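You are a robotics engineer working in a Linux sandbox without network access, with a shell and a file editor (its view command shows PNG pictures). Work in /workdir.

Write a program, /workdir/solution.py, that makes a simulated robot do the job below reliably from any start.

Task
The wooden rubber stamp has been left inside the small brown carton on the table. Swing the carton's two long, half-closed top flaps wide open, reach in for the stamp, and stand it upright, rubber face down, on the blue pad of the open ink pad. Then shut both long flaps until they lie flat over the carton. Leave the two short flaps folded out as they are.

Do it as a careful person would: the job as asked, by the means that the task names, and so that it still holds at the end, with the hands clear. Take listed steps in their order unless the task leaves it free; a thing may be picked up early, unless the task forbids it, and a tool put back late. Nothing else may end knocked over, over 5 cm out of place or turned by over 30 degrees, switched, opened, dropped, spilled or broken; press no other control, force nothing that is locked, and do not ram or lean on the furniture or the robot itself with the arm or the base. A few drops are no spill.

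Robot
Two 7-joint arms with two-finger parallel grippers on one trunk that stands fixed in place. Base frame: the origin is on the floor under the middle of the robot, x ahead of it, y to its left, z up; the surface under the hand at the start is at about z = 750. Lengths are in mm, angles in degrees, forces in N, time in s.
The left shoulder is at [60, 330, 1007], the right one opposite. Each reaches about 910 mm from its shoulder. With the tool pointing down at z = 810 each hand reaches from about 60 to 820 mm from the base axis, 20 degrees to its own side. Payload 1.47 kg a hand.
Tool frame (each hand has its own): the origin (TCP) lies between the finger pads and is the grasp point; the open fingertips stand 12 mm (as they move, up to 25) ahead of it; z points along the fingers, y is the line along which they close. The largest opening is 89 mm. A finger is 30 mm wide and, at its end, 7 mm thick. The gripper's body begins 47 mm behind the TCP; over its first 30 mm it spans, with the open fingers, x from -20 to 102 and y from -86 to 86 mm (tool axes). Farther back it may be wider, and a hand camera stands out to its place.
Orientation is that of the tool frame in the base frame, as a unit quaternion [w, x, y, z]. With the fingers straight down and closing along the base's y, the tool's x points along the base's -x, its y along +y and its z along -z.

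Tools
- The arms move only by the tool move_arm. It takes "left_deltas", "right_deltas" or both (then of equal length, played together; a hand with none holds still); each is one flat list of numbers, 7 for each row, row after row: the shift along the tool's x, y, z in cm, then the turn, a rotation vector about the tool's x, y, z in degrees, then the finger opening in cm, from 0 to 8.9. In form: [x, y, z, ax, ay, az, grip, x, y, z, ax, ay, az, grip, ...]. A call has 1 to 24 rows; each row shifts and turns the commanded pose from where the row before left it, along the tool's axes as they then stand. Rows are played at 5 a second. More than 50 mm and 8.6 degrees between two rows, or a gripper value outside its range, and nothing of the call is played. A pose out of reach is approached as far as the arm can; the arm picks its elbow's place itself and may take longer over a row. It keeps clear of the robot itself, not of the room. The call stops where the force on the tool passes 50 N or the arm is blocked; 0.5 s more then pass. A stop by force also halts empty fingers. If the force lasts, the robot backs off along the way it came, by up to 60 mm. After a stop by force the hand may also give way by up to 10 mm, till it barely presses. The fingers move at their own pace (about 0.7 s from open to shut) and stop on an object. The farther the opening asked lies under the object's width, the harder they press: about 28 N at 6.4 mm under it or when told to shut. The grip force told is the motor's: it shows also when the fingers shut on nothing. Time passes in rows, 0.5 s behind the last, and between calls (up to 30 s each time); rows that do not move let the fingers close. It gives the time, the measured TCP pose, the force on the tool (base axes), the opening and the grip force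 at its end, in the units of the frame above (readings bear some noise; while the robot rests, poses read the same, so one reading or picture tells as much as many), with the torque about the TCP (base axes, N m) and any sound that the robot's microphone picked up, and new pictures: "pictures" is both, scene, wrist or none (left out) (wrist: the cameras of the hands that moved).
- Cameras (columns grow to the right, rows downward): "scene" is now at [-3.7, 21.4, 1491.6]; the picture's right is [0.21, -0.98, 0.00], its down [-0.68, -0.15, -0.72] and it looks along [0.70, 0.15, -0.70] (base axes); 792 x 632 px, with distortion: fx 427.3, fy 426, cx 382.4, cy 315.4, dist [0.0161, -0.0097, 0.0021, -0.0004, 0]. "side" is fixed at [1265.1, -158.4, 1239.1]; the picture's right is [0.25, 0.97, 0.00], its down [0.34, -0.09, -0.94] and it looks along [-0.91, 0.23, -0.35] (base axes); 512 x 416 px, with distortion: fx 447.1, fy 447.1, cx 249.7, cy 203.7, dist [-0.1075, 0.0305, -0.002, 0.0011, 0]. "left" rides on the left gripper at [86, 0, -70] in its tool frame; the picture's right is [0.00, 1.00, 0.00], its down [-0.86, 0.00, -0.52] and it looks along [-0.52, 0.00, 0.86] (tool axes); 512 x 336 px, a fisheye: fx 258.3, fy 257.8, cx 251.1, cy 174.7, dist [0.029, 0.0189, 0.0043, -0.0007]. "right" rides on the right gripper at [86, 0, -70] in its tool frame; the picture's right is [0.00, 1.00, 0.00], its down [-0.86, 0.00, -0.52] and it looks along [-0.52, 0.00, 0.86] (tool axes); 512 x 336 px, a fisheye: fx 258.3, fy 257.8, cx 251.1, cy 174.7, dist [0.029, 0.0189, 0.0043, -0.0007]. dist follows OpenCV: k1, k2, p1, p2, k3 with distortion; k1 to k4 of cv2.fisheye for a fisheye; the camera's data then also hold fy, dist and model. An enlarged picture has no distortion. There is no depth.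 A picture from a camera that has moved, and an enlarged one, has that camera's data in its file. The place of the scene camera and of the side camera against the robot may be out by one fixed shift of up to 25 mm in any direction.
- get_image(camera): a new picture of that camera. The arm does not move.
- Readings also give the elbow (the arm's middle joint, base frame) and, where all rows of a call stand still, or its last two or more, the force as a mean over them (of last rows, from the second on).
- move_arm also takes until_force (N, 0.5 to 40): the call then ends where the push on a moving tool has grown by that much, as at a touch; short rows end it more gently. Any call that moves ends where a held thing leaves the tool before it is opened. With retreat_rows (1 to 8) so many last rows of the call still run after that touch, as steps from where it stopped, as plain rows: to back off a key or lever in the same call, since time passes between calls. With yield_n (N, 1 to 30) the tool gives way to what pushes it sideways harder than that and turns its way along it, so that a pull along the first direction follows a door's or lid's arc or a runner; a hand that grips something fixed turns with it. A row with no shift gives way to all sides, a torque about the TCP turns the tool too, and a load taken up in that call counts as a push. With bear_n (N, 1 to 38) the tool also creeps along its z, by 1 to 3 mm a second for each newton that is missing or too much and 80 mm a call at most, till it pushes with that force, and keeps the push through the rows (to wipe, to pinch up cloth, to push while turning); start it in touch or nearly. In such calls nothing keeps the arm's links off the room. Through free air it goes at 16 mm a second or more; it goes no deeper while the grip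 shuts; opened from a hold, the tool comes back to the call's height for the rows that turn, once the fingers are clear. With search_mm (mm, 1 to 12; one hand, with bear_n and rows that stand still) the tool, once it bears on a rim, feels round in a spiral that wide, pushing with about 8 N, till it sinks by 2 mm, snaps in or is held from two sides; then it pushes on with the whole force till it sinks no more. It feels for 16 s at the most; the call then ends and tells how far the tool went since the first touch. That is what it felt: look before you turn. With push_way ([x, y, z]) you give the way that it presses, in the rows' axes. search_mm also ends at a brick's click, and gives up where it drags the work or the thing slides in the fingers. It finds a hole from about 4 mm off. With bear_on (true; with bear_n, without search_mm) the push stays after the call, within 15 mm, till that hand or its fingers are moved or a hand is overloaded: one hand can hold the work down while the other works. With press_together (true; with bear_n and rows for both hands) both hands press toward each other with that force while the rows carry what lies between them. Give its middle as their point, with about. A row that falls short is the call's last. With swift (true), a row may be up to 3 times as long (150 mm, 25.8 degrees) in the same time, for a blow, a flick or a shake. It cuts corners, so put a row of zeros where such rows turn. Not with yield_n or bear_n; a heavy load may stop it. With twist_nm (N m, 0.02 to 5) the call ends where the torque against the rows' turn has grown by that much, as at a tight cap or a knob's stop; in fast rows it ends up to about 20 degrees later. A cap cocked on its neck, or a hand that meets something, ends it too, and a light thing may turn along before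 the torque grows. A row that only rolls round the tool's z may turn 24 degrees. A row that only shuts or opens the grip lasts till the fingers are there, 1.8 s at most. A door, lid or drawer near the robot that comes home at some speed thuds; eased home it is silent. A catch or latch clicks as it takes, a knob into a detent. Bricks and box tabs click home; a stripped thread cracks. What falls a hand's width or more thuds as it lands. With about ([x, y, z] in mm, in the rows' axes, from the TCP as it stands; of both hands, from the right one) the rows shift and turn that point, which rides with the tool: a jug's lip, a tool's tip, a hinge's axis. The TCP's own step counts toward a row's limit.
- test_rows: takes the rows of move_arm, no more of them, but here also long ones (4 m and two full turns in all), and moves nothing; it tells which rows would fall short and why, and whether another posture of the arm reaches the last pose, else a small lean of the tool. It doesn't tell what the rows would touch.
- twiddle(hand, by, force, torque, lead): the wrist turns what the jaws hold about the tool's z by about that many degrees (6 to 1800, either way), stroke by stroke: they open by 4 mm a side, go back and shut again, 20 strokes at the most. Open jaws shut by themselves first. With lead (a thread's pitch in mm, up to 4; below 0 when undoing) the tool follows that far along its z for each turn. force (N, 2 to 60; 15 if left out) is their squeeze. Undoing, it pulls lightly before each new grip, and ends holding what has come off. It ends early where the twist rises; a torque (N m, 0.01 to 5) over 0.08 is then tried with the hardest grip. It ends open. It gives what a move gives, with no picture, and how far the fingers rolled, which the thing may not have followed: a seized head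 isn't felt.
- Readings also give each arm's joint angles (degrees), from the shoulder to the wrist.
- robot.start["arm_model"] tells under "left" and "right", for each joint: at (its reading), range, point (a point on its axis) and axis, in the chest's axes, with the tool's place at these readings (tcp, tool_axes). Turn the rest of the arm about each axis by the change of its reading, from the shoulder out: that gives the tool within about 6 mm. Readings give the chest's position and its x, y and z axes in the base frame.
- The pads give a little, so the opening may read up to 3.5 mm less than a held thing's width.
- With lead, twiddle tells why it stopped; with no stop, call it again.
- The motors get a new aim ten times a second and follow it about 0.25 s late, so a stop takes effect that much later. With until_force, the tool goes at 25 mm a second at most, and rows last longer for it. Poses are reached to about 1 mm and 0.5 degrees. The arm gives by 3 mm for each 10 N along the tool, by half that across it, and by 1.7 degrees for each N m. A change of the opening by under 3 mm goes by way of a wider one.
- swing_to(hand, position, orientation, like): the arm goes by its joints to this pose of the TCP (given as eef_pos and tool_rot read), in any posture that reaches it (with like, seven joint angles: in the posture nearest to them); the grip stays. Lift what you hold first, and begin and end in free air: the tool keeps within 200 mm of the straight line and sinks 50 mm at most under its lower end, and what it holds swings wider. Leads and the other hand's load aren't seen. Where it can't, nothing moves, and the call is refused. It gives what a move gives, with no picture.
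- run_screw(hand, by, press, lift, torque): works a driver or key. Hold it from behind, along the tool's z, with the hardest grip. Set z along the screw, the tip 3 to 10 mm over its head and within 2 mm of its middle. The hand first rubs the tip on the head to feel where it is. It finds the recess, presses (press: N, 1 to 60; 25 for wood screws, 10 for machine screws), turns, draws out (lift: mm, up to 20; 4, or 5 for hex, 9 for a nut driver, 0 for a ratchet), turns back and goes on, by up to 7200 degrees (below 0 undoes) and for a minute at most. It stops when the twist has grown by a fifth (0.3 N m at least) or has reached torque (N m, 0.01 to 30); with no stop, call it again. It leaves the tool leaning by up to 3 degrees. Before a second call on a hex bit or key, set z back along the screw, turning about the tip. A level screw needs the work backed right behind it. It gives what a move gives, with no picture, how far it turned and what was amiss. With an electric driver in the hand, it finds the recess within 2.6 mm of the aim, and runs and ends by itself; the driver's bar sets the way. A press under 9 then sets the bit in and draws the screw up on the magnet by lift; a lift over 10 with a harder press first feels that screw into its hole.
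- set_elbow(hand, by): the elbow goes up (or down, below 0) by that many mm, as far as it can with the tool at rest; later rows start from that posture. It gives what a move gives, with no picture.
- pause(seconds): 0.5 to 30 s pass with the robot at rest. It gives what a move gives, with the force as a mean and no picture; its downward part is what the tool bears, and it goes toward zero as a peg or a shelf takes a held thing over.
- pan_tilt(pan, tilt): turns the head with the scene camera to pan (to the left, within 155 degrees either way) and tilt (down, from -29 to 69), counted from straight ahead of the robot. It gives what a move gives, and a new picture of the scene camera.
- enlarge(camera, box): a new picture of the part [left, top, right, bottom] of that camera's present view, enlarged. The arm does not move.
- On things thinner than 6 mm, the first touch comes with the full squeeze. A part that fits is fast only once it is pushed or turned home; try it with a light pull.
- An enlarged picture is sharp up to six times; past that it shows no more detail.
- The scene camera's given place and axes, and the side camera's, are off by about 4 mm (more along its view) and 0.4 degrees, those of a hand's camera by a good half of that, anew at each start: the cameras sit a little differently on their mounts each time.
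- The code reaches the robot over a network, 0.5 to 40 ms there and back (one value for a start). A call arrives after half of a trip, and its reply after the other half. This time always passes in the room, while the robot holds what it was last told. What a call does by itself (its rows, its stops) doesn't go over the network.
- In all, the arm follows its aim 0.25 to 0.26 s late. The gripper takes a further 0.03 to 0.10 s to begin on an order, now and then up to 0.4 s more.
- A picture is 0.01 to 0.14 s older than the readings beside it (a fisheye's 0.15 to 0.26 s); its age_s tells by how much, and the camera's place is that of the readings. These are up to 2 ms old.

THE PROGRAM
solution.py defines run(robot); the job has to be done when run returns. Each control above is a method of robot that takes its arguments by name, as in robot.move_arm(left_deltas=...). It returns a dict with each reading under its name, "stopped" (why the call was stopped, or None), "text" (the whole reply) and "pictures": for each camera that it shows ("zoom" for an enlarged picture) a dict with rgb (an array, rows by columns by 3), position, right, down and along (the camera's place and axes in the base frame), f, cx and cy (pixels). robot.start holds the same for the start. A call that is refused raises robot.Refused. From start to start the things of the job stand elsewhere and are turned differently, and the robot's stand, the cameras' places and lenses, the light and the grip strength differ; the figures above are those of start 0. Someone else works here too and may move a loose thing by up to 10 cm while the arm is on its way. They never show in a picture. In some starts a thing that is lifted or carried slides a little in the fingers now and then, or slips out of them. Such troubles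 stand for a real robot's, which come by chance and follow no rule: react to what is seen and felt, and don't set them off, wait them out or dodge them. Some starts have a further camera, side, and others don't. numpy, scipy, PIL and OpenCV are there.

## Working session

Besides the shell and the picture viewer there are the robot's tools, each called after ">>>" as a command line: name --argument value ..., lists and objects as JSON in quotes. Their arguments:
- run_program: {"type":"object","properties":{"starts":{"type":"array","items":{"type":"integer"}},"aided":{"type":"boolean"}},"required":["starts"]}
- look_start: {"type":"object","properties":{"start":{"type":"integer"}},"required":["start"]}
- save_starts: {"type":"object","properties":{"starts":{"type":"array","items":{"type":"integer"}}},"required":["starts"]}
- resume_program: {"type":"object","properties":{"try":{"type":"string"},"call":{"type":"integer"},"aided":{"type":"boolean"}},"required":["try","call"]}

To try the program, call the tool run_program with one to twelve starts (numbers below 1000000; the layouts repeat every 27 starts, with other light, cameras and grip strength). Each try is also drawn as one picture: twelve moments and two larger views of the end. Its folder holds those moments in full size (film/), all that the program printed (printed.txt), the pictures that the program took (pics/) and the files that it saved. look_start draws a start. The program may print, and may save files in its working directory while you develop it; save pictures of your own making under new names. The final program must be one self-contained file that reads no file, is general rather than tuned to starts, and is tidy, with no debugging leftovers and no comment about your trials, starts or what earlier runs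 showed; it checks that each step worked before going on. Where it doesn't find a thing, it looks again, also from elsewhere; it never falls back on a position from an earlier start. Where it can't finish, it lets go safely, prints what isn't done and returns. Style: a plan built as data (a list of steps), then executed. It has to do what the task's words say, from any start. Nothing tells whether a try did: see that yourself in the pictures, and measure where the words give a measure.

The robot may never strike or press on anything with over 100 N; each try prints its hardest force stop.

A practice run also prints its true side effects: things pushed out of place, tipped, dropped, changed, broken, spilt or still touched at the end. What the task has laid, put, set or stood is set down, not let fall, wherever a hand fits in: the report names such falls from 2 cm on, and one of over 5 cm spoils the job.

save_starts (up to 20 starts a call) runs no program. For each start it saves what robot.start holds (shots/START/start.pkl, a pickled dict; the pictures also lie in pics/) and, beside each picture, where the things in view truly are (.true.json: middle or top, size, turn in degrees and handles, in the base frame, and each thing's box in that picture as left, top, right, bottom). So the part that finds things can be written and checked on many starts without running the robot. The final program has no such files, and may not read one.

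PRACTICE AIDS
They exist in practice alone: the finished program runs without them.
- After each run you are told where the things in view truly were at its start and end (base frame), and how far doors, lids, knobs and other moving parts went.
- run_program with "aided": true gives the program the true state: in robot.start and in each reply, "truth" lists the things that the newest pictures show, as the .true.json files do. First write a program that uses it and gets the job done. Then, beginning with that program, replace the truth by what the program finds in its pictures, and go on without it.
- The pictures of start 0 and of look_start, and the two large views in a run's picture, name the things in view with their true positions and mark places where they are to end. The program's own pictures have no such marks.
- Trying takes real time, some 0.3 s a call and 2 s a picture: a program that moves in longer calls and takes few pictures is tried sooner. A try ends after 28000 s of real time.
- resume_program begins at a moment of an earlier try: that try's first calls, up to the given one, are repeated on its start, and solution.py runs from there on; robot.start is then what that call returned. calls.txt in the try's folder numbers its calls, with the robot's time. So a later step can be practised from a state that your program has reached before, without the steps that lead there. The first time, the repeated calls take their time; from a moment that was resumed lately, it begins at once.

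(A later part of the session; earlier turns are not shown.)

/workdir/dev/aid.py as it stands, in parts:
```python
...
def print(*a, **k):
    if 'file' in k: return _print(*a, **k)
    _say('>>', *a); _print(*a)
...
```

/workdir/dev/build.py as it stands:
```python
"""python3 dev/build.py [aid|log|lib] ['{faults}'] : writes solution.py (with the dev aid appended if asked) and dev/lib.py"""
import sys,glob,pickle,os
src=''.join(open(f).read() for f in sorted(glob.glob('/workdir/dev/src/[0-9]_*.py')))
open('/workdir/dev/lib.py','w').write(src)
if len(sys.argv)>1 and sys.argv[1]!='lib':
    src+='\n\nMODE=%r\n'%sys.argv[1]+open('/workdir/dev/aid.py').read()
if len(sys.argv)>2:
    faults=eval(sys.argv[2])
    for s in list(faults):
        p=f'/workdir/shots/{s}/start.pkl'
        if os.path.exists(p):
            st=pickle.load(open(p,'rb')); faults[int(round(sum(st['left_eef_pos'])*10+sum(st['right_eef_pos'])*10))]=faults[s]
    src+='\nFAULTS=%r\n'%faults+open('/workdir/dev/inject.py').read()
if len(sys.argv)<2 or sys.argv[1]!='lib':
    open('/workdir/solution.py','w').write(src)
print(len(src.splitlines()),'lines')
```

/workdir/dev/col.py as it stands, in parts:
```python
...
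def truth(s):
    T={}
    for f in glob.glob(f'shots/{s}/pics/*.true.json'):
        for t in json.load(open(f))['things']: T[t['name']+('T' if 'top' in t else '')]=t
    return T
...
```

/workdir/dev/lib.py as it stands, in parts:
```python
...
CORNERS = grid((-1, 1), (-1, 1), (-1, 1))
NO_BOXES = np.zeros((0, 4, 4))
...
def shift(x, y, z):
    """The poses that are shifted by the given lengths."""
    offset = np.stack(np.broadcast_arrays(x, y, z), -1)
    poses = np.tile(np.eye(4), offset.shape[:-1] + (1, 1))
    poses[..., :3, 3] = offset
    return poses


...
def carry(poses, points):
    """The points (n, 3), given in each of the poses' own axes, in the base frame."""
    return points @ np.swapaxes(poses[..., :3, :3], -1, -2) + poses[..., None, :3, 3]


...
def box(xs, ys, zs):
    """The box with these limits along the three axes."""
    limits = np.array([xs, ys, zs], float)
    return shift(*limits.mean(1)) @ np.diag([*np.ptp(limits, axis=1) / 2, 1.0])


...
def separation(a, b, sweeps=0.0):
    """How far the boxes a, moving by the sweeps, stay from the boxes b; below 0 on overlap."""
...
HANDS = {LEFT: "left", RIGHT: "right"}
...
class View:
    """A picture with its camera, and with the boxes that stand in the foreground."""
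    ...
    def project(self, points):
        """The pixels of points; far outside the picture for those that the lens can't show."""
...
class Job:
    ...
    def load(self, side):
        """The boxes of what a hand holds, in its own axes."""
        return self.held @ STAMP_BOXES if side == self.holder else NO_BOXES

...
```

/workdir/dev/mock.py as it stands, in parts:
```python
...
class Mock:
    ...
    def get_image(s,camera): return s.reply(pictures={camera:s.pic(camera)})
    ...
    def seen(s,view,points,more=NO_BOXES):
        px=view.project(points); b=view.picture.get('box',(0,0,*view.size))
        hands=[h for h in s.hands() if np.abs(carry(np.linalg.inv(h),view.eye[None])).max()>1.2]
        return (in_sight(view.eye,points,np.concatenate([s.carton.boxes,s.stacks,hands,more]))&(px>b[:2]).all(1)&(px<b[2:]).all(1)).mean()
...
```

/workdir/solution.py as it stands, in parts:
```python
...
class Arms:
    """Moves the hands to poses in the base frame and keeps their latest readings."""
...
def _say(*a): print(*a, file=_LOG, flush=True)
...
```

>>> run_program --starts '[982141]' --aided true

```text
start 982141: the program ran to its end; ended at 283 s after 175 calls; force stops 0; side effects: blue was pushed out of place; blue was pushed out of place; picture: runs/040_start982141/film.png
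truly, at the start (base frame, mm): small carton front flap middle [650.0, -149.0, 911.0], turned to 42.0 degrees (shut 0.0, open 170.0); small carton back flap middle [650.0, -31.0, 911.0], turned to 42.0 degrees (shut 0.0, open 170.0); rubber stamp middle [650.0, -90.0, 790.0], turned -90.0 degrees; ink pad top [585.0, 77.0, 764.0], turned -19.0 degrees; small carton left flap middle [485.0, -90.0, 880.0], turned to 170.0 degrees (shut 0.0, open 170.0); wire nippers middle [420.0, 235.0, 754.0], turned -94.0 degrees; blue nipper grip middle [454.0, 230.0, 754.0], turned to 22.0 degrees (shut 22.0, open 0.0); top blue notebook cover middle [456.0, 463.0, 912.0], turned to -0.0 degrees (shut 0.0, open 178.0); notebook middle [453.0, 457.0, 903.0], turned -87.0 degrees; notebook middle [456.0, 461.0, 909.0], turned -86.0 degrees; notebook middle [448.0, 455.0, 896.0], turned -86.0 degrees; notebook middle [451.0, 450.0, 890.0], turned -86.0 degrees; notebook middle [451.0, 448.0, 883.0], turned -85.0 degrees; notebook middle [452.0, 445.0, 877.0], turned -85.0 degrees; notebook middle [453.0, 444.0, 870.0], turned -86.0 degrees; notebook middle [451.0, 440.0, 864.0], turned -86.0 degrees
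truly, at the end (base frame, mm): small carton front flap middle [650.0, -135.0, 882.0], turned to -0.0 degrees (shut 0.0, open 170.0); small carton back flap middle [650.0, -43.0, 882.0], turned to -0.0 degrees (shut 0.0, open 170.0); rubber stamp middle [582.0, 76.0, 800.0], turned 171.0 degrees; ink pad top [584.0, 77.0, 764.0], turned -19.0 degrees; small carton left flap middle [485.0, -90.0, 880.0], turned to 170.0 degrees (shut 0.0, open 170.0); ink pad middle [596.0, 111.0, 758.0], turned -19.0 degrees; small carton middle [650.0, -89.0, 815.0], turned 0.0 degrees; blue nipper grip middle [454.0, 230.0, 754.0], turned to 22.0 degrees (shut 22.0, open 0.0); wire nippers middle [420.0, 235.0, 754.0], turned -94.0 degrees; top blue notebook cover middle [638.0, 318.0, 772.0], turned to -0.0 degrees (shut 0.0, open 178.0); notebook middle [637.0, 317.0, 769.0], turned -101.0 degrees; notebook middle [566.0, 346.0, 779.0], turned -101.0 degrees; small carton right flap middle [814.0, -89.0, 880.0], turned to 170.0 degrees (shut 0.0, open 170.0); wire offcut middle [384.0, 282.0, 754.0], turned -30.0 degrees; wire nippers middle [707.0, -355.0, 754.0], turned 180.0 degrees; wire offcut middle [388.0, 295.0, 754.0], turned -80.0 degrees
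truly, parts that move: small carton front flap turns from 0 (shut) to 170 (open) degrees: 42 at the start, -0 to 166.5 on the way, -0 at the end; small carton back flap turns from 0 (shut) to 170 (open) degrees: 42 at the start, -0 to 165.7 on the way, -0 at the end; small carton left flap turns from 0 (shut) to 170 (open) degrees: 170 at the start, 170 to 170 on the way, 170 at the end; blue nipper grip turns from 22 (shut) to 0 (open) degrees: 22 at the start, 22 to 22 on the way, 22 at the end; top blue notebook cover turns from 0 (shut) to 178 (open) degrees: -0 at the start, -0 to -0 on the way, -0 at the end; small carton right flap turns from 0 (shut) to 170 (open) degrees: 170 at the start, 170 to 170 on the way, 170 at the end; red nipper grip turns from 22 (shut) to 0 (open) degrees: 22 at the start, 22 to 22 on the way, 22 at the end; top pink notebook cover turns from 0 (shut) to 178 (open) degrees: -0 at the start, -0 to -0 on the way, -0 at the end
Done.
```

```bash
cd /workdir && python3 dev/build.py && awk '/== stand/,/== shut/' runs/040_start982141/log.txt | cut -c1-190; python3 - <<'E'
import pickle,numpy as np
np.set_printoptions(precision=2,suppress=True)
d=pickle.load(open('shots/0/start.pkl','rb'))
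for h in('left','right'):
    m=d['arm_model'][h]
    for k,v in m.items(): print(h,k,np.array(v).round(2).tolist())
print([k for k in d])
E
```

```text
1858 lines
== stand the stamp on the ink pad
  56 73s move_ r [ 554 -340 1099] h2 t32 w88.9 g0 F0.6 J [  5 -19  -9 127  13  42  -8] e1302 
  58 76s move_ l [620 -72 968] h-29 t30 w89.1 g0 F0.5 J [ 17  26  23  97 -25  30  23] e1251 
  find_stamp 7 err [-2.6  1.2  0. ] [ 0.  0. -0.] q0.39 3.4s
  61 95s move_ l [642 -87 963] h0 t30 w89.1 g0 F1.0 J [ 33  34   9  80 -33  47  58] e1221 
  62 96s move_ l [642 -87 963] h0 t30 w47.9 g0 F0.3 J [ 33  34   9  80 -33  47  58] e1221 
  fit_carton 8 err (array([-1.9,  1.5, -0.3,  3.3,  0.5]), array([650. , -90. ,   0. , 165.7, 166.5]))  0.8s
  track_stamp 9 err [-3.8  0.3  0. ] [ 0.   0.  -1.7]  0.2s
  66 102s move_ l [643 -89 861] h0 t30 w47.9 g0 F1.3 J [ 35  41   5  84 -38  36  66] e1193 
  track_stamp 10 err [-2.9  0.7  0. ] [ 0.   0.  -0.4]  0.3s
  68 105s move_ l [644 -88 815] h0 t30 w47.9 g0 F0.7 J [ 37  46   3  84 -40  32  70] e1174  knob[3.  1.6 7. ] ax[ 50.  -0. -87.] tilt 0
  69 106s move_ l [644 -88 815] h0 t30 w31.1 g28 F0.8 J [ 37  46   3  84 -40  32  70] e1174  knob[3.1 0.6 7.1] ax[ 50.  -0. -87.] tilt 0
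  70 109s move_ l [647 -88 966] h0 t29 w31.1 g27 F0.7 J [ 34  35   8  78 -32  48  57] e1215  knob[ 3.  -0.2  6.7] ax[ 49.  -0. -87.] tilt 0
  72 112s move_ l [584 248 960] h45 t29 w31.1 g28 F0.7 J [ 24   4  -6 120 -36  48  86] e1297  knob[3.2 0.6 6.9] ax[ 50.  -0. -87.] tilt 0
  73 116s move_ l [590 249 861] h45 t29 w31.1 g28 F1.1 J [ 23  14  -8 123 -44  36  96] e1277  knob[3.7 0.4 7.2] ax[ 50.  -0. -87.] tilt 0
  fit_held_stamp 11 err [-1.4 -2.9  1. ] [-0.6 -0.5 -1.2]  0.6s
  75 119s move_ l [586 247 825] h46 t30 w31.1 g28 F0.4 J [ 24  18  -9 124 -50  32 103] e1268  knob[ 3.2 -0.4  7.4] ax[ 51.  -1. -86.] tilt 1
  76 121s move_ l [585 248 811] h46 t30 w31.1 g28 F1.3 J [ 24  20 -10 124 -50  31 104] e1263 stopped in row 7 (left hand): the force on the tool changed by as much as was asked; the c knob[3
  77 122s move_ l [585 248 811] h46 t30 w51.9 g0 F0.5 J [ 24  20 -10 124 -50  31 104] e1263  knob[ 3.6 -0.6  7.5] ax[ 51.  -1. -86.] tilt 0
  78 125s move_ l [588 247 966] h45 t30 w51.9 g0 F1.1 J [ 24   4  -6 118 -36  49  86] e1293 
  80 127s move_ l [553 252 965] h0 t31 w51.9 g0 F0.5 J [ 24 -11 -16 141 -21  20  26] e1303 
  81 128s move_ l [553 252 965] h0 t31 w88.9 g0 F0.7 J [ 24 -11 -15 141 -21  20  26] e1303 
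  find_stamp 12 err [-2.8 -0.3  0. ] [ 0.  0. -0.] q0.40 1.2s
  fit_pad 13 err [-1.8  0.3  0. ] [ 0.   0.  -0.1]  0.1s
  84 134s move_ l [582 246 958] h45 t59 w88.9 g0 F1.1 J [ 17   6  10 127 -77  59 124] e1292 
  85 135s move_ l [582 246 958] h45 t59 w47.8 g0 F1.2 J [ 17   6  10 127 -77  59 124] e1294 
  track_stamp 14 err [-4.2 -1.9  0. ] [0.  0.  1.2]  0.2s
  87 140s move_ l [582 249 856] h45 t59 w47.8 g0 F0.9 J [ 18  19   9 127 -87  58 139] e1269 
  track_stamp 15 err [-3.5 -1.7  0. ] [ 0.   0.  -0.8]  0.2s
  89 143s move_ l [581 248 806] h46 t60 w47.8 g0 F1.2 J [ 19  26   8 125 -91  60 146] e1245  knob[4.  2.5 7.9] ax[ 87.   0. -50.] tilt 0
  90 144s move_ l [581 248 807] h46 t60 w30.1 g28 F0.9 J [ 19  26   8 125 -91  60 146] e1245  knob[ 3.8 -0.6  8.2] ax[ 87.  -0. -49.] tilt 0
  91 147s move_ l [584 250 960] h46 t60 w30.1 g28 F0.4 J [ 18   6  10 126 -77  60 124] e1294  knob[ 3.7 -0.3  8.1] ax[ 87.   0. -50.] tilt 0
  93 154s move_ l [597 189 914] h-98 t60 w30.1 g28 F0.5 J [-63  97  96 100 -41  70 -69] e978  knob[ 3.4 -0.4  8.9] ax[ 87.   0. -49.] tilt 0
  94 155s move_ l [599 191 915] h-98 t59 w30.1 g28 F1.1 J [-63  96  96 100 -41  70 -69] e980  knob[3.8 0.5 8.8] ax[ 87.   0. -50.] tilt 0
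  95 156s set_e l [599 192 915] h-97 t60 w30.1 g29 F1.0 J [-62  68  78 102  -6  59 -91] e1106  knob[ 3.7 -0.5  8.9] ax[ 87.   0. -50.] tilt 0
  96 162s move_ l [592 132 854] h-98 t60 w30.1 g28 F0.8 J [-55  72  73 106  -8  47 -93] e1085  knob[3.5 0.4 8.1] ax[ 85.   4. -53.] tilt 1
  fit_held_stamp 16 err [-4.8  3.3  1.1] [-1.1 -4.8 -0.5]  0.8s
  fit_pad 17 err [-0.5  1.7  0. ] [0.  0.  0.2]  0.2s
  98 166s move_ l [583  84 836] h-99 t59 w30.1 g28 F0.5 J [-50  72  71 108  -9  40 -92] e1078  knob[ 3.4 -0.1  8.5] ax[ 86.   1. -51.] tilt 3
  99 167s move_ l [582  85 822] h-99 t59 w30.1 g28 F1.5 J [-50  73  70 108 -10  40 -93] e1073 stopped in row 5 (left hand): the force on the tool changed by as much as was asked; the c knob[
  100 168s move_ l [582  85 822] h-99 t59 w51.7 g0 F0.3 J [-50  73  70 108 -10  40 -93] e1073  knob[ 3.1 -1.4  8.7] ax[ 86.  -3. -51.] tilt 0
  101 171s move_ l [597 192 916] h-98 t60 w51.7 g0 F0.7 J [-62  67  77 103  -5  58 -92] e1109 
  102 174s move_ l [ 342   84 1199] h-98 t60 w51.7 g0 F0.6 J [-96  59 136 133  10  56 -58] e1190 
  103 178s swing l [ 497  300 1108] h0 t30 w51.7 g0 F1.3 J [ 10 -31  -4 134  -7  46   9] e1283 
  105 181s move_ l [525 174 946] h-59 t55 w51.7 g0 F0.6 J [ 91 -45 -81 148  18   6 -78] e1220 
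  106 182s move_ l [525 174 946] h-59 t55 w88.9 g0 F1.1 J [ 91 -45 -81 148  18   6 -78] e1220 
  find_stamp 18 err [-1.9  3.2  0. ] [0.  0.  0.5] q0.39 3.4s
  fit_pad 19 err [-2.4  0.9  0. ] [ 0.   0.  -0.1]  0.1s
== shut both long flaps
left at [52.79, -19.92, -15.17, 108.31, -5.14, 90.97, -141.61]
left range [[-175.0, 175.0], [-116.0, 118.0], [-175.0, 175.0], [-3.0, 181.0], [-175.0, 175.0], [-95.0, 178.0], [-175.0, 175.0]]
left point [[60.0, 330.0, 0.0], [60.0, 330.0, 0.0], [-0.4, 409.5, 275.5], [39.4, 379.9, 292.7], [311.0, 173.4, 375.7], [311.0, 173.4, 375.7], [370.6, 126.2, 278.7]]
left axis [[0.0, 0.0, -1.0], [0.8, 0.6, 0.0], [0.21, -0.27, -0.94], [0.62, 0.78, -0.09], [-0.78, 0.62, -0.02], [0.62, 0.78, 0.0], [-0.0, -0.0, 1.0]]Traceback (most recent call last):
  File "<stdin>", line 6, in <module>
numpy._core._exceptions._UFuncOutputCastingError: Cannot cast ufunc 'multiply' output from dtype('float64') to dtype('bool') with casting rule 'same_kind'
```

```bash
cd /workdir && cat > dev/arm.py <<'E'
import pickle,sys,re,glob,numpy as np
sys.path.insert(0,'/workdir/dev')
from scipy.spatial.transform import Rotation as Rot
np.set_printoptions(precision=1,suppress=True,linewidth=200)
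D=pickle.load(open('/workdir/shots/0/start.pkl','rb'))
def fk(h,q):
    m=D['arm_model'][h]
    R=np.eye(3);t=np.array([0,0,1007.]);pts=[];axs=[]
    for a,p,dq in zip(m['axis'],m['point'],np.array(q)-m['at']):
        a=np.array(a)/np.linalg.norm(a);p=np.array(p)
        pts.append(R@p+t);axs.append(R@a)
        Q=Rot.from_rotvec(a*dq,degrees=True).as_matrix()
        t=t+R@(p-Q@p);R=R@Q
    return R@m['tcp']+t,R@np.array(m['tool_axes']).T,np.array(pts),np.array(axs)
E
python3 - <<'E'
import sys; sys.path.insert(0,'/workdir/dev')
from arm import *
for h in D['arm_model']:
    if h in('left','right'): print(h,{k:v for k,v in D['arm_model'][h].items()})
    else: print(h,D['arm_model'][h])
print(list(D))
for q in ([18,6,10,126,-77,60,124],[-63,97,96,100,-41,70,-69],[-62,68,78,102,-6,59,-91],[-50,73,70,108,-10,40,-93],[-96,59,136,133,10,56,-58]):
    p,R,pts,axs=fk('left',q); print(q,p); print('  ',pts[[2,3,4,6]].round().tolist(), axs[3].round(2))
E
```

```text
left {'at': [52.79, -19.92, -15.17, 108.31, -5.14, 90.97, -141.61], 'range': [[-175.0, 175.0], [-116.0, 118.0], [-175.0, 175.0], [-3.0, 181.0], [-175.0, 175.0], [-95.0, 178.0], [-175.0, 175.0]], 'point': [[60.0, 330.0, 0.0], [60.0, 330.0, 0.0], [-0.4, 409.5, 275.5], [39.4, 379.9, 292.7], [311.0, 173.4, 375.7], [311.0, 173.4, 375.7], [370.6, 126.2, 278.7]], 'axis': [[0.0, 0.0, -1.0], [0.7964, 0.6047, 0.0], [0.206, -0.2714, -0.9402], [0.6198, 0.7797, -0.0892], [-0.7836, 0.621, -0.0168], [0.6211, 0.7837, 0.0004], [-0.0002, -0.0004, 1.0]], 'slides': [False, False, False, False, False, False, False], 'tcp': [370.7, 126.3, 128.9], 'tool_axes': [[-1.0, 0.0001, -0.0002], [0.0001, 1.0, 0.0004], [0.0002, 0.0004, -1.0]]}
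right {'at': [63.62, -37.88, -24.83, 120.73, -14.97, 94.37, -137.6], 'range': [[-175.0, 175.0], [-116.0, 118.0], [-175.0, 175.0], [-3.0, 181.0], [-175.0, 175.0], [-95.0, 178.0], [-175.0, 175.0]], 'point': [[60.0, -330.0, 0.0], [60.0, -330.0, 0.0], [-20.0, -491.2, 231.3], [16.5, -467.3, 260.5], [278.1, -255.7, 361.1], [278.1, -255.7, 361.1], [334.2, -204.4, 264.1]], 'axis': [[0.0, 0.0, 1.0], [-0.8958, 0.4444, 0.0], [-0.2729, -0.5501, 0.7893], [-0.6657, 0.7003, 0.2579], [0.7365, 0.6722, 0.0757], [-0.6742, 0.7386, 0.0003], [-0.0005, 0.0, -1.0]], 'slides': [False, False, False, False, False, False, False], 'tcp': [334.1, -204.4, 114.3], 'tool_axes': [[-1.0, 0.0002, 0.0005], [0.0002, 1.0, 0.0], [-0.0005, 0.0, -1.0]]}
['stopped', 'text', 'clock', 'left_eef_pos', 'left_tool_rot', 'left_ft_force', 'left_torque', 'left_gripper_width', 'left_grip_force', 'left_joint angles', 'left_elbow', 'right_eef_pos', 'right_tool_rot', 'right_ft_force', 'right_torque', 'right_gripper_width', 'right_grip_force', 'right_joint angles', 'right_elbow', 'chest position', 'chest axes', 'head pan, tilt', 'pictures', 'arm_model']
[18, 6, 10, 126, -77, 60, 124] [584.6 244.6 963. ]
   [[89.0, 321.0, 1298.0], [135.0, 296.0, 1293.0], [405.0, 150.0, 1122.0], [494.0, 151.0, 1037.0]] [ 0.5  0.9 -0. ]
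[-63, 97, 96, 100, -41, 70, -69] [596.1 190.7 912.7]
   [[192.0, 589.0, 971.0], [239.0, 566.0, 977.0], [559.0, 427.0, 1011.0], [615.0, 319.0, 987.0]] [ 0.  -0.2 -1. ]
[-62, 68, 78, 102, -6, 59, -91] [599.5 194.2 917.1]
   [[188.0, 570.0, 1117.0], [235.0, 549.0, 1107.0], [553.0, 416.0, 1041.0], [617.0, 323.0, 992.0]] [-0.   0.4 -0.9]
[-50, 73, 70, 108, -10, 40, -93] [584.7  90.6 823. ]
   [[240.0, 545.0, 1093.0], [281.0, 517.0, 1075.0], [536.0, 309.0, 952.0], [601.0, 218.0, 901.0]] [-0.1  0.4 -0.9]
[-96, 59, 136, 133, 10, 56, -58] [ 340.8   84.  1195.7]
   [[34.0, 580.0, 1158.0], [72.0, 564.0, 1190.0], [309.0, 324.0, 1286.0], [358.0, 212.0, 1272.0]] [ 0.7  0.4 -0.6]
```

View /workdir/runs/040_start982141/film.png

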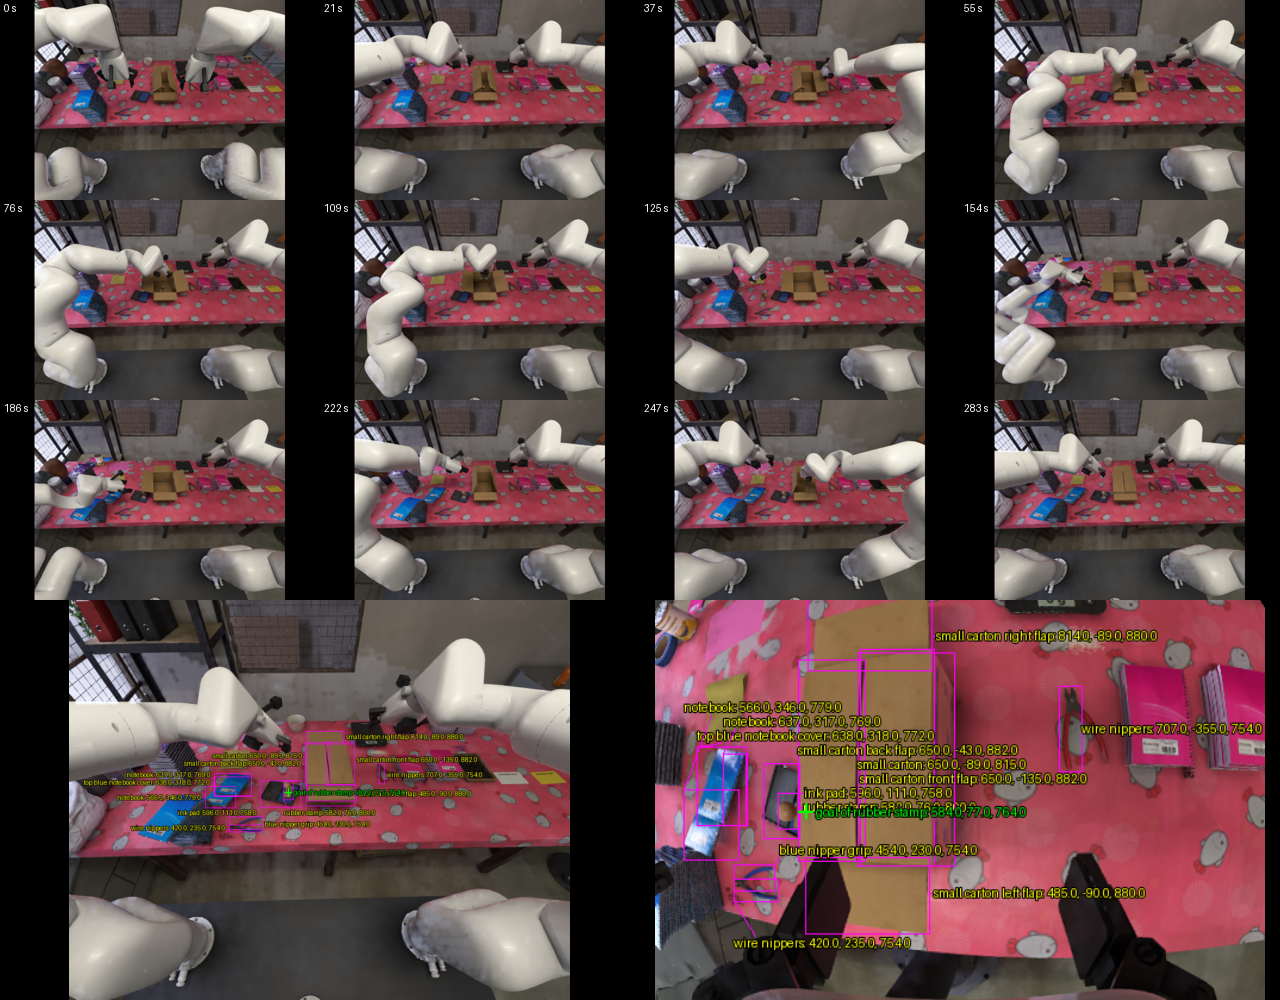

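```bash
cd /workdir && python3 dev/build.py log && cat >> solution.py <<'E'

_follow = Arms.follow
def _spy(self):
    if 88 < _S['n'] < 125:
        r = self.robot._r
        d = r.get_image(camera='scene')
        _say('   SPY', [(t['name'][:8], np.round(t['centre']).tolist()) for t in d['truth'] if 'blue note' in t['name']])
        if 'side' in r.start['pictures']: r.get_image(camera='side')
    if _S['n'] > 108: raise RuntimeError('enough')
def follow(self, *a, **k):
    out = _follow(self, *a, **k); _spy(self); return out
Arms.follow = follow
_raise = Arms.raise_elbow
def raise_elbow(self, side):
    _raise(self, side); _spy(self)
Arms.raise_elbow = raise_elbow
E
```

```text
1957 lines
```

>>> run_program --starts '[982141]' --aided true

```text
start 982141: the program ran to its end; ended at 191 s after 143 calls; force stops 0; side effects: blue was pushed out of place; blue was pushed out of place; picture: runs/041_start982141/film.png
truly, at the start (base frame, mm): small carton front flap middle [650.0, -149.0, 911.0], turned to 42.0 degrees (shut 0.0, open 170.0); small carton back flap middle [650.0, -31.0, 911.0], turned to 42.0 degrees (shut 0.0, open 170.0); rubber stamp middle [650.0, -90.0, 790.0], turned -90.0 degrees; ink pad top [585.0, 77.0, 764.0], turned -19.0 degrees; small carton left flap middle [485.0, -90.0, 880.0], turned to 170.0 degrees (shut 0.0, open 170.0); wire nippers middle [420.0, 235.0, 754.0], turned -94.0 degrees; blue nipper grip middle [454.0, 230.0, 754.0], turned to 22.0 degrees (shut 22.0, open 0.0); top blue notebook cover middle [456.0, 463.0, 912.0], turned to -0.0 degrees (shut 0.0, open 178.0); notebook middle [453.0, 457.0, 903.0], turned -87.0 degrees; notebook middle [456.0, 461.0, 909.0], turned -86.0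 degrees; notebook middle [448.0, 455.0, 896.0], turned -86.0 degrees; notebook middle [451.0, 450.0, 890.0], turned -86.0 degrees; notebook middle [451.0, 448.0, 883.0], turned -85.0 degrees; notebook middle [452.0, 445.0, 877.0], turned -85.0 degrees; notebook middle [453.0, 444.0, 870.0], turned -86.0 degrees; notebook middle [451.0, 440.0, 864.0], turned -86.0 degrees
truly, at the end (base frame, mm): small carton front flap middle [650.0, -223.0, 888.0], turned to 166.2 degrees (shut 0.0, open 170.0); small carton back flap middle [650.0, 43.0, 889.0], turned to 165.7 degrees (shut 0.0, open 170.0); rubber stamp middle [579.0, 75.0, 800.0], turned 170.0 degrees; ink pad top [585.0, 77.0, 764.0], turned -19.0 degrees; small carton left flap middle [485.0, -90.0, 880.0], turned to 170.0 degrees (shut 0.0, open 170.0); small carton middle [650.0, -90.0, 815.0], turned 0.0 degrees; small carton right flap middle [815.0, -90.0, 880.0], turned to 170.0 degrees (shut 0.0, open 170.0); wire nippers middle [707.0, -355.0, 754.0], turned 180.0 degrees; red nipper grip middle [704.0, -389.0, 754.0], turned to 22.0 degrees (shut 22.0, open 0.0); top pink notebook cover middle [725.0, -489.0, 783.0], turned to -0.0 degrees (shut 0.0, open 178.0); notebook middle [386.0, 438.0, 890.0], turned -107.0 degrees; notebook middle [715.0, -491.0, 780.0], turned -90.0 degrees; notebook middle [393.0, 435.0, 884.0], turned -104.0 degrees; notebook middle [378.0, 443.0, 897.0], turned -108.0 degrees; notebook middle [400.0, 430.0, 877.0], turned -103.0 degrees; notebook middle [408.0, 429.0, 871.0], turned -101.0 degrees
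truly, parts that move: small carton front flap turns from 0 (shut) to 170 (open) degrees: 42 at the start, 42 to 166.2 on the way, 166.2 at the end; small carton back flap turns from 0 (shut) to 170 (open) degrees: 42 at the start, 41.9 to 165.7 on the way, 165.7 at the end; small carton left flap turns from 0 (shut) to 170 (open) degrees: 170 at the start, 170 to 170 on the way, 170 at the end; blue nipper grip turns from 22 (shut) to 0 (open) degrees: 22 at the start, 22 to 22 on the way, 22 at the end; top blue notebook cover turns from 0 (shut) to 178 (open) degrees: -0 at the start, -0 to -0 on the way, -0 at the end; small carton right flap turns from 0 (shut) to 170 (open) degrees: 170 at the start, 170 to 170 on the way, 170 at the end; red nipper grip turns from 22 (shut) to 0 (open) degrees: 22 at the start, 22 to 22 on the way, 22 at the end; top pink notebook cover turns from 0 (shut) to 178 (open) degrees: -0 at the start, -0 to -0 on the way, -0 at the end
KING_DOWN, 0.0)
    ~~~~~~~~~~~~~~^^^^^^^^^^^^^^^^^^^
  File "solution.py", line 1303, in change_posture
    self.follow({side: self._crossing(side, easy_pose(side, self.pose(side)), room, parts)})
    ~~~~~~~~~~~^^^^^^^^^^^^^^^^^^^^^^^^^^^^^^^^^^^^^^^^^^^^^^^^^^^^^^^^^^^^^^^^^^^^^^^^^^^^^
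  File "solution.py", line 1968, in follow
    out = _follow(self, *a, **k); _spy(self); return out
                                  ~~~~^^^^^^
  File "solution.py", line 1966, in _spy
    if _S['n'] > 108: raise RuntimeError('enough')
                      ^^^^^^^^^^^^^^^^^^^^^^^^^^^^
RuntimeError: enough
```

```bash
cd /workdir && python3 dev/build.py && awk '/^  8[89] /,/Traceback/' runs/041_start982141/log.txt | cut -c1-130; ls runs/041_start982141/pics | grep -E "side|scene" | grep png | tr '\n' ' '
```

```text
1858 lines
  89 143s move_ l [581 245 807] h45 t59 w47.7 g0 F0.9 J [ 20  26   8 126 -92  58 147] e1248  knob[4.  2.5 9.8] ax[ 87.   1. -50.] 
   SPY []
  90 144s move_ l [581 245 808] h45 t59 w31.0 g28 F0.9 J [ 20  26   8 126 -92  58 147] e1248  knob[ 4.8 -0.2  9.4] ax[ 86.  -6. -5
   SPY []
  91 147s move_ l [585 249 960] h45 t60 w31.0 g28 F0.6 J [ 18   6   9 127 -78  58 124] e1293  knob[4.  0.  9.3] ax[ 87.  -0. -50.]
   SPY [('top blue', [456.0, 463.0, 912.0])]
  93 154s move_ l [600 191 917] h-98 t60 w31.0 g27 F0.5 J [-62  96  96  98 -40  71 -69] e983  knob[ 4.2  0.2 10.1] ax[ 89.  -0. -4
   SPY []
  94 155s set_e l [600 191 917] h-98 t59 w31.0 g28 F0.9 J [-60  67  76 100  -4  61 -92] e1112  knob[3.7 0.3 9.7] ax[ 87.   1. -50.
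   SPY []
  95 161s move_ l [592 134 846] h-98 t59 w31.0 g28 F1.0 J [-54  71  71 105  -7  49 -94] e1086  knob[4.7 0.3 9.5] ax[ 86.   0. -50.
   SPY []
  fit_held_stamp 16 err [-0.7  2.2 -2.2] [-2.3 -0.6 -0.2]  0.7s
  fit_pad 17 err [-0.5  0.5  0. ] [0.  0.  0.8]  0.2s
  97 164s move_ l [584  88 842] h-98 t62 w31.0 g28 F0.9 J [-51  73  71 107  -6  42 -94] e1076  knob[ 4.5 -0.  10. ] ax[ 88.  -1. -
   SPY []
  98 167s move_ l [582  87 821] h-98 t62 w31.0 g28 F0.3 J [-50  75  70 107  -7  41 -95] e1067 stopped in row 9 (left hand): the fo
   SPY []
  99 168s move_ l [582  87 821] h-98 t62 w51.9 g0 F1.2 J [-50  75  70 107  -7  41 -95] e1067  knob[ 4.5  0.8 11.1] ax[ 88.  -1. -4
   SPY []
  100 171s move_ l [600 193 916] h-98 t60 w51.9 g0 F0.6 J [-60  66  76 100  -3  61 -93] e1113 
   SPY [('top blue', [635.0, 374.0, 766.0])]
  101 174s move_ l [ 338   85 1198] h-98 t60 w51.9 g0 F0.7 J [-98  58 136 133  14  57 -60] e1197 
   SPY []
  102 178s swing l [ 497  300 1109] h0 t30 w51.9 g0 F1.1 J [ 10 -31  -4 134  -7  46   9] e1284 
  104 181s move_ l [526 174 946] h-59 t56 w51.9 g0 F0.9 J [ 91 -46 -81 148  17   6 -78] e1215 
   SPY []
   SPY []
  105 182s move_ l [526 174 947] h-59 t56 w88.7 g0 F1.0 J [ 91 -46 -81 148  17   6 -78] e1218 
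   SPY []
  find_stamp 18 err [-1.1  2.9  0. ] [0.  0.  0.3] q0.36 4.3s
  fit_pad 19 err [-1.7  2.1  0. ] [0.  0.  0.1]  0.2s
== shut both long flaps
  108 189s move_ r [ 554 -246 1099] h2 t32 w88.9 g0 F0.4 J [  6 -19   2 127   8  40   6] e1301 
   SPY []
   SPY []
  109 191s move_ l [ 474  124 1181] h-59 t56 w88.7 g0 F0.8 J [ 61 -41 -35 135  14  33 -46] e1257 
   SPY []
Traceback (most recent call last):
000_scene.png 000_side.png 108_scene.png 109_side.png 111_scene.png 112_side.png 114_scene.png 115_side.png 118_scene.png 119_side.png 121_scene.png 122_side.png 124_scene.png 125_side.png 128_scene.png 129_side.png 131_scene.png 132_side.png 134_scene.png 135_side.png 137_scene.png 138_side.png 140_scene.png 141_side.png 145_scene.png 146_side.png 147_scene.png 148_side.png 150_scene.png 151_side.png 155_scene.png 156_side.png 157_scene.png 158_side.png 160_scene.png 161_side.png 
```

```bash
cd /workdir && python3 - <<'E'
import cv2,numpy as np
R='runs/041_start982141/pics/'
ids=[114,118,121,124,128,131]
rows=[]
for i in ids:
    a=cv2.imread(R+'%03d_scene.png'%i); b=cv2.imread(R+'%03d_side.png'%(i+1))
    a=a[150:430,0:380]; b=cv2.resize(b[60:340,232:512],(280,280))
    t=np.hstack([a,b]); cv2.putText(t,str(i),(5,20),0,.7,(0,255,255),2); rows.append(t)
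cv2.imwrite('/tmp/s.png',np.vstack([np.hstack(rows[k:k+2]) for k in (0,2,4)]))
E
```

```text
(no output)
```

View /tmp/s.png

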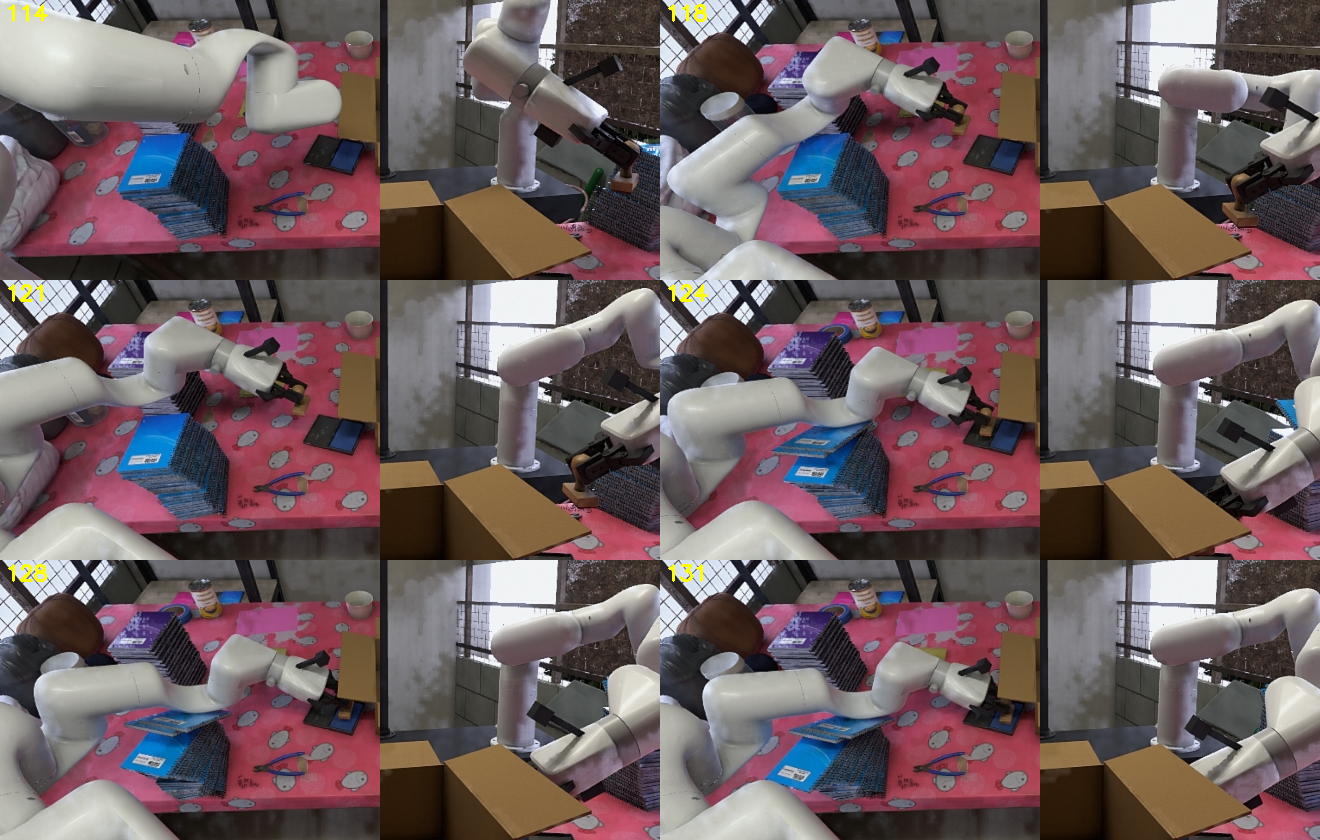

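```bash
cd /workdir && export OMP_NUM_THREADS=1 OPENBLAS_NUM_THREADS=1 && cat >> dev/arm.py <<'E'
from lib import *
def link5(h,q):
    p,R,pts,axs=fk(h,q); z=axs[4]*np.sign(axs[4]@(pts[4]-pts[3])); y=axs[5]
    f=shift(*pts[4]); f[:3,:3]=np.column_stack([np.cross(y,z),y,z]); t=shift(*p); t[:3,:3]=R
    return f,t
E
python3 - <<'E'
import sys,json; sys.path.insert(0,'/workdir/dev')
from arm import *
B=np.array([box((-40,40),(-45,92),(-150,40)),box((-44,44),(-44,44),(-340,-150))])
def view(path):
    j=json.load(open(path+'.json')); j['rgb']=cv2.imread(path+'.png')[...,::-1].copy(); return View(j,NO_BOXES)
def draw(im,v,boxes):
    for b in boxes:
        c=carry(b,CORNERS)
        for i in range(8):
            for k in (1,2,4):
                if not i&k:
                    p=v.project(np.linspace(c[i],c[i|k],8)); cv2.polylines(im,[p.round().astype(np.int32)],False,(0,255,0),1)
out=[]
R='runs/041_start982141/pics/'
print(json.load(open(R+'121_scene.json')).keys())
for n,q in ((121,[-60,67,76,100,-4,61,-92]),(114,[18,6,9,127,-78,58,124])):
    v=view(R+'000_scene'); im=cv2.imread(R+'%03d_scene.png'%n)
    draw(im,v,link5('left',q)[0]@B); draw(im,v,link5('right',[5,-19,-9,127,13,42,-8])[0]@B); out.append(im[:400])
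v=view('start0/pics/000_side'); im=cv2.imread('start0/pics/000_side.png')
v2=view('start0/pics/000_scene'); im2=cv2.imread('start0/pics/000_scene.png')
for h in ('left','right'):
    draw(im,v,link5(h,D[h+'_joint angles'])[0]@B); draw(im2,v2,link5(h,D[h+'_joint angles'])[0]@B)
out+= [im2[:400],cv2.resize(im,None,fx=792/512,fy=792/512)[:400]]
cv2.imwrite('/tmp/s.png',np.vstack([np.hstack(out[:2]),np.hstack(out[2:])]))
E
```

```text
dict_keys(['position', 'right', 'down', 'along', 'f', 'cx', 'cy', 'fy', 'dist', 'model', 'age_s'])
```

View /tmp/s.png

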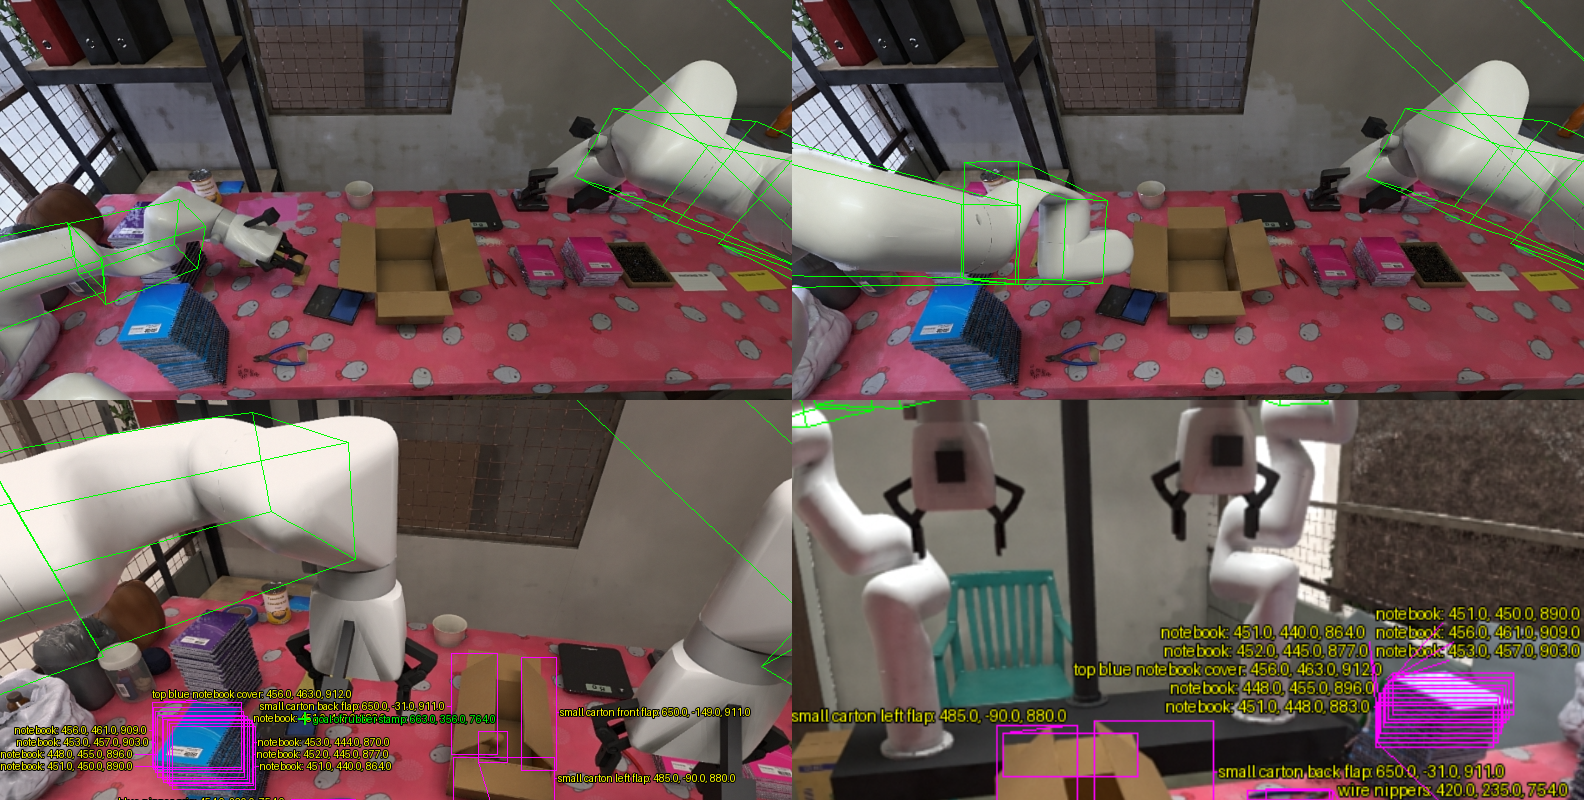

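```bash
cd /workdir && export OMP_NUM_THREADS=1 OPENBLAS_NUM_THREADS=1 && cat > dev/t_arm.py <<'E'
import sys,json; sys.path.insert(0,'/workdir/dev')
from arm import *
from col import truth
def B(side): return np.array([box((-40,40),sorted((-45*side,92*side)),(-150,40)),box((-44,44),(-44,44),(-340,-150))])
def stacks(l):
    c=truth(l)['rubber stamp']['centre']; dx,dy=c[0]-650,c[1]+90
    return np.array([box((375+dx,532+dx),(400+dy,517+dy),(750,912)),box((649+dx,800+dx),(520+dy,630+dy),(750,951)),box((c[0]-205,c[0]+205),(c[1]-90,c[1]+90),(750,890)),box((300,1200),(-900,900),(700,750))])
ST={l:stacks(l) for l in range(27)}
def logged(pattern='*'):
    for f in sorted(glob.glob(f'/workdir/runs/{pattern}/log.txt')):
        run=f.split('/')[-2]; l=int(run.split('start')[1].split('_')[0])%27; last=None
        for line in open(f):
            m=re.match(r'\s+(\d+) \d+s \S+ ([lr]) (\[.*?\] h\S+ t\S+) .*J \[(.*?)\]',line)
            if m:
                q=[int(v) for v in m.group(4).split()]
                if q!=last: yield run,l,int(m.group(1)),1 if m.group(2)=='l' else -1,m.group(3),q
                last=q
if __name__=='__main__':
    rows=[]
    for run,l,n,side,d,q in logged(sys.argv[1] if len(sys.argv)>1 else '*'):
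        f,t=link5(HANDS[side],q)
        if f[2,3]>1150: continue
        s=separation((f@B(side))[:,None],ST[l][None]).min(0)
        rows.append((s.min(),run,l,n,side,d,q,s.argmin(),f,t))
    if len(sys.argv)<2: pickle.dump(rows,open('/workdir/dev/armrows.pkl','wb'))
    print(len(rows)); seen=set()
    for r in sorted(rows,key=lambda r:r[0]):
        if (r[1],r[7]) in seen: continue
        seen.add((r[1],r[7])); print('%.0f'%r[0],*r[1:7],['blue','purple','carton','table'][r[7]])
        if len(seen)>(24 if len(sys.argv)<2 else 11): break
E
python3 dev/t_arm.py
```

```text
4106
-69 018_start9 9 190 1 [659 231 872] h-47 t72 [110, -79, -111, 128, -35, -10, -56] blue
-59 020_start2 2 215 1 [648 211 780] h-41 t59 [120, -78, -119, 107, -144, 1, 59] blue
-37 020_start9 9 185 1 [693 184 844] h-45 t70 [123, -78, -112, 120, -18, -15, -66] blue
-23 041_start982141 16 98 1 [582  87 821] h-98 t62 [-50, 75, 70, 107, -7, 41, -95] blue
-18 031_start9 9 1069 -1 [ 624 -316  779] h-10 t66 [-25, 59, 35, 133, 12, -75, -24] table
-16 040_start982141 16 99 1 [582  85 822] h-99 t59 [-50, 73, 70, 108, -10, 40, -93] blue
-13 031_start22 22 255 1 [586 174 885] h-90 t70 [116, -66, -108, 113, 14, 45, -107] blue
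-11 035_start12 12 121 1 [583 260 822] h-97 t59 [-29, 37, 18, 106, 51, 67, 46] blue
-9 023_start7 7 131 1 [590 158 827] h-48 t61 [50, 48, -45, 138, -26, -68, -136] blue
-6 030_start13 13 196 1 [643 298 826] h2 t52 [41, 39, -44, 136, -18, -42, 41] blue
-2 023_start14 14 138 1 [578 221 817] h-111 t62 [-21, 49, 16, 87, 40, 85, -137] blue
-2 018_start9 9 200 1 [537 268 820] h1 t74 [175, -51, -162, 148, 10, -95, -8] table
1 026_start43 16 96 1 [582 132 850] h-89 t59 [126, -55, -115, 116, 20, 36, -107] blue
4 032_start36 9 95 1 [565 279 810] h-96 t49 [-29, 34, 19, 108, 41, 64, -134] blue
4 012_start73421 8 77 1 [702 387 827] h-1 t33 [-19, 31, 15, 116, 13, 2, -20] blue
9 020_start9 9 253 1 [731 150 840] h-36 t73 [140, -75, -122, 112, -22, -32, -51] table
9 013_start143 8 75 1 [700 383 826] h-1 t35 [-15, 30, 11, 118, 5, -4, -14] blue
12 027_start1088 8 79 1 [701 382 828] h0 t34 [-11, 30, 7, 118, 2, -2, -9] blue
13 035_start16 16 230 1 [610 141 848] h-111 t73 [-12, 55, 12, 78, 54, 91, -136] blue
13 035_start36 9 89 1 [560 275 810] h-95 t50 [1, 33, -15, 108, 58, 75, -143] blue
16 035_start16 16 229 1 [633 196 918] h-111 t73 [-15, 54, 10, 68, 54, 101, -129] purple
19 022_start13 13 134 1 [644 299 822] h1 t61 [-26, 46, 38, 135, 16, -60, -29] blue
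20 025_start88136 8 76 1 [704 381 826] h0 t30 [-14, 31, 10, 113, 8, 7, -13] blue
20 031_start9 9 1210 1 [ 322 -240  928] h-91 t68 [27, 34, 24, 123, -51, -42, 7] carton
23 035_start16 16 194 1 [ 687 -124  786] h-71 t30 [21, 62, 19, 65, 9, 33, -50] carton
```

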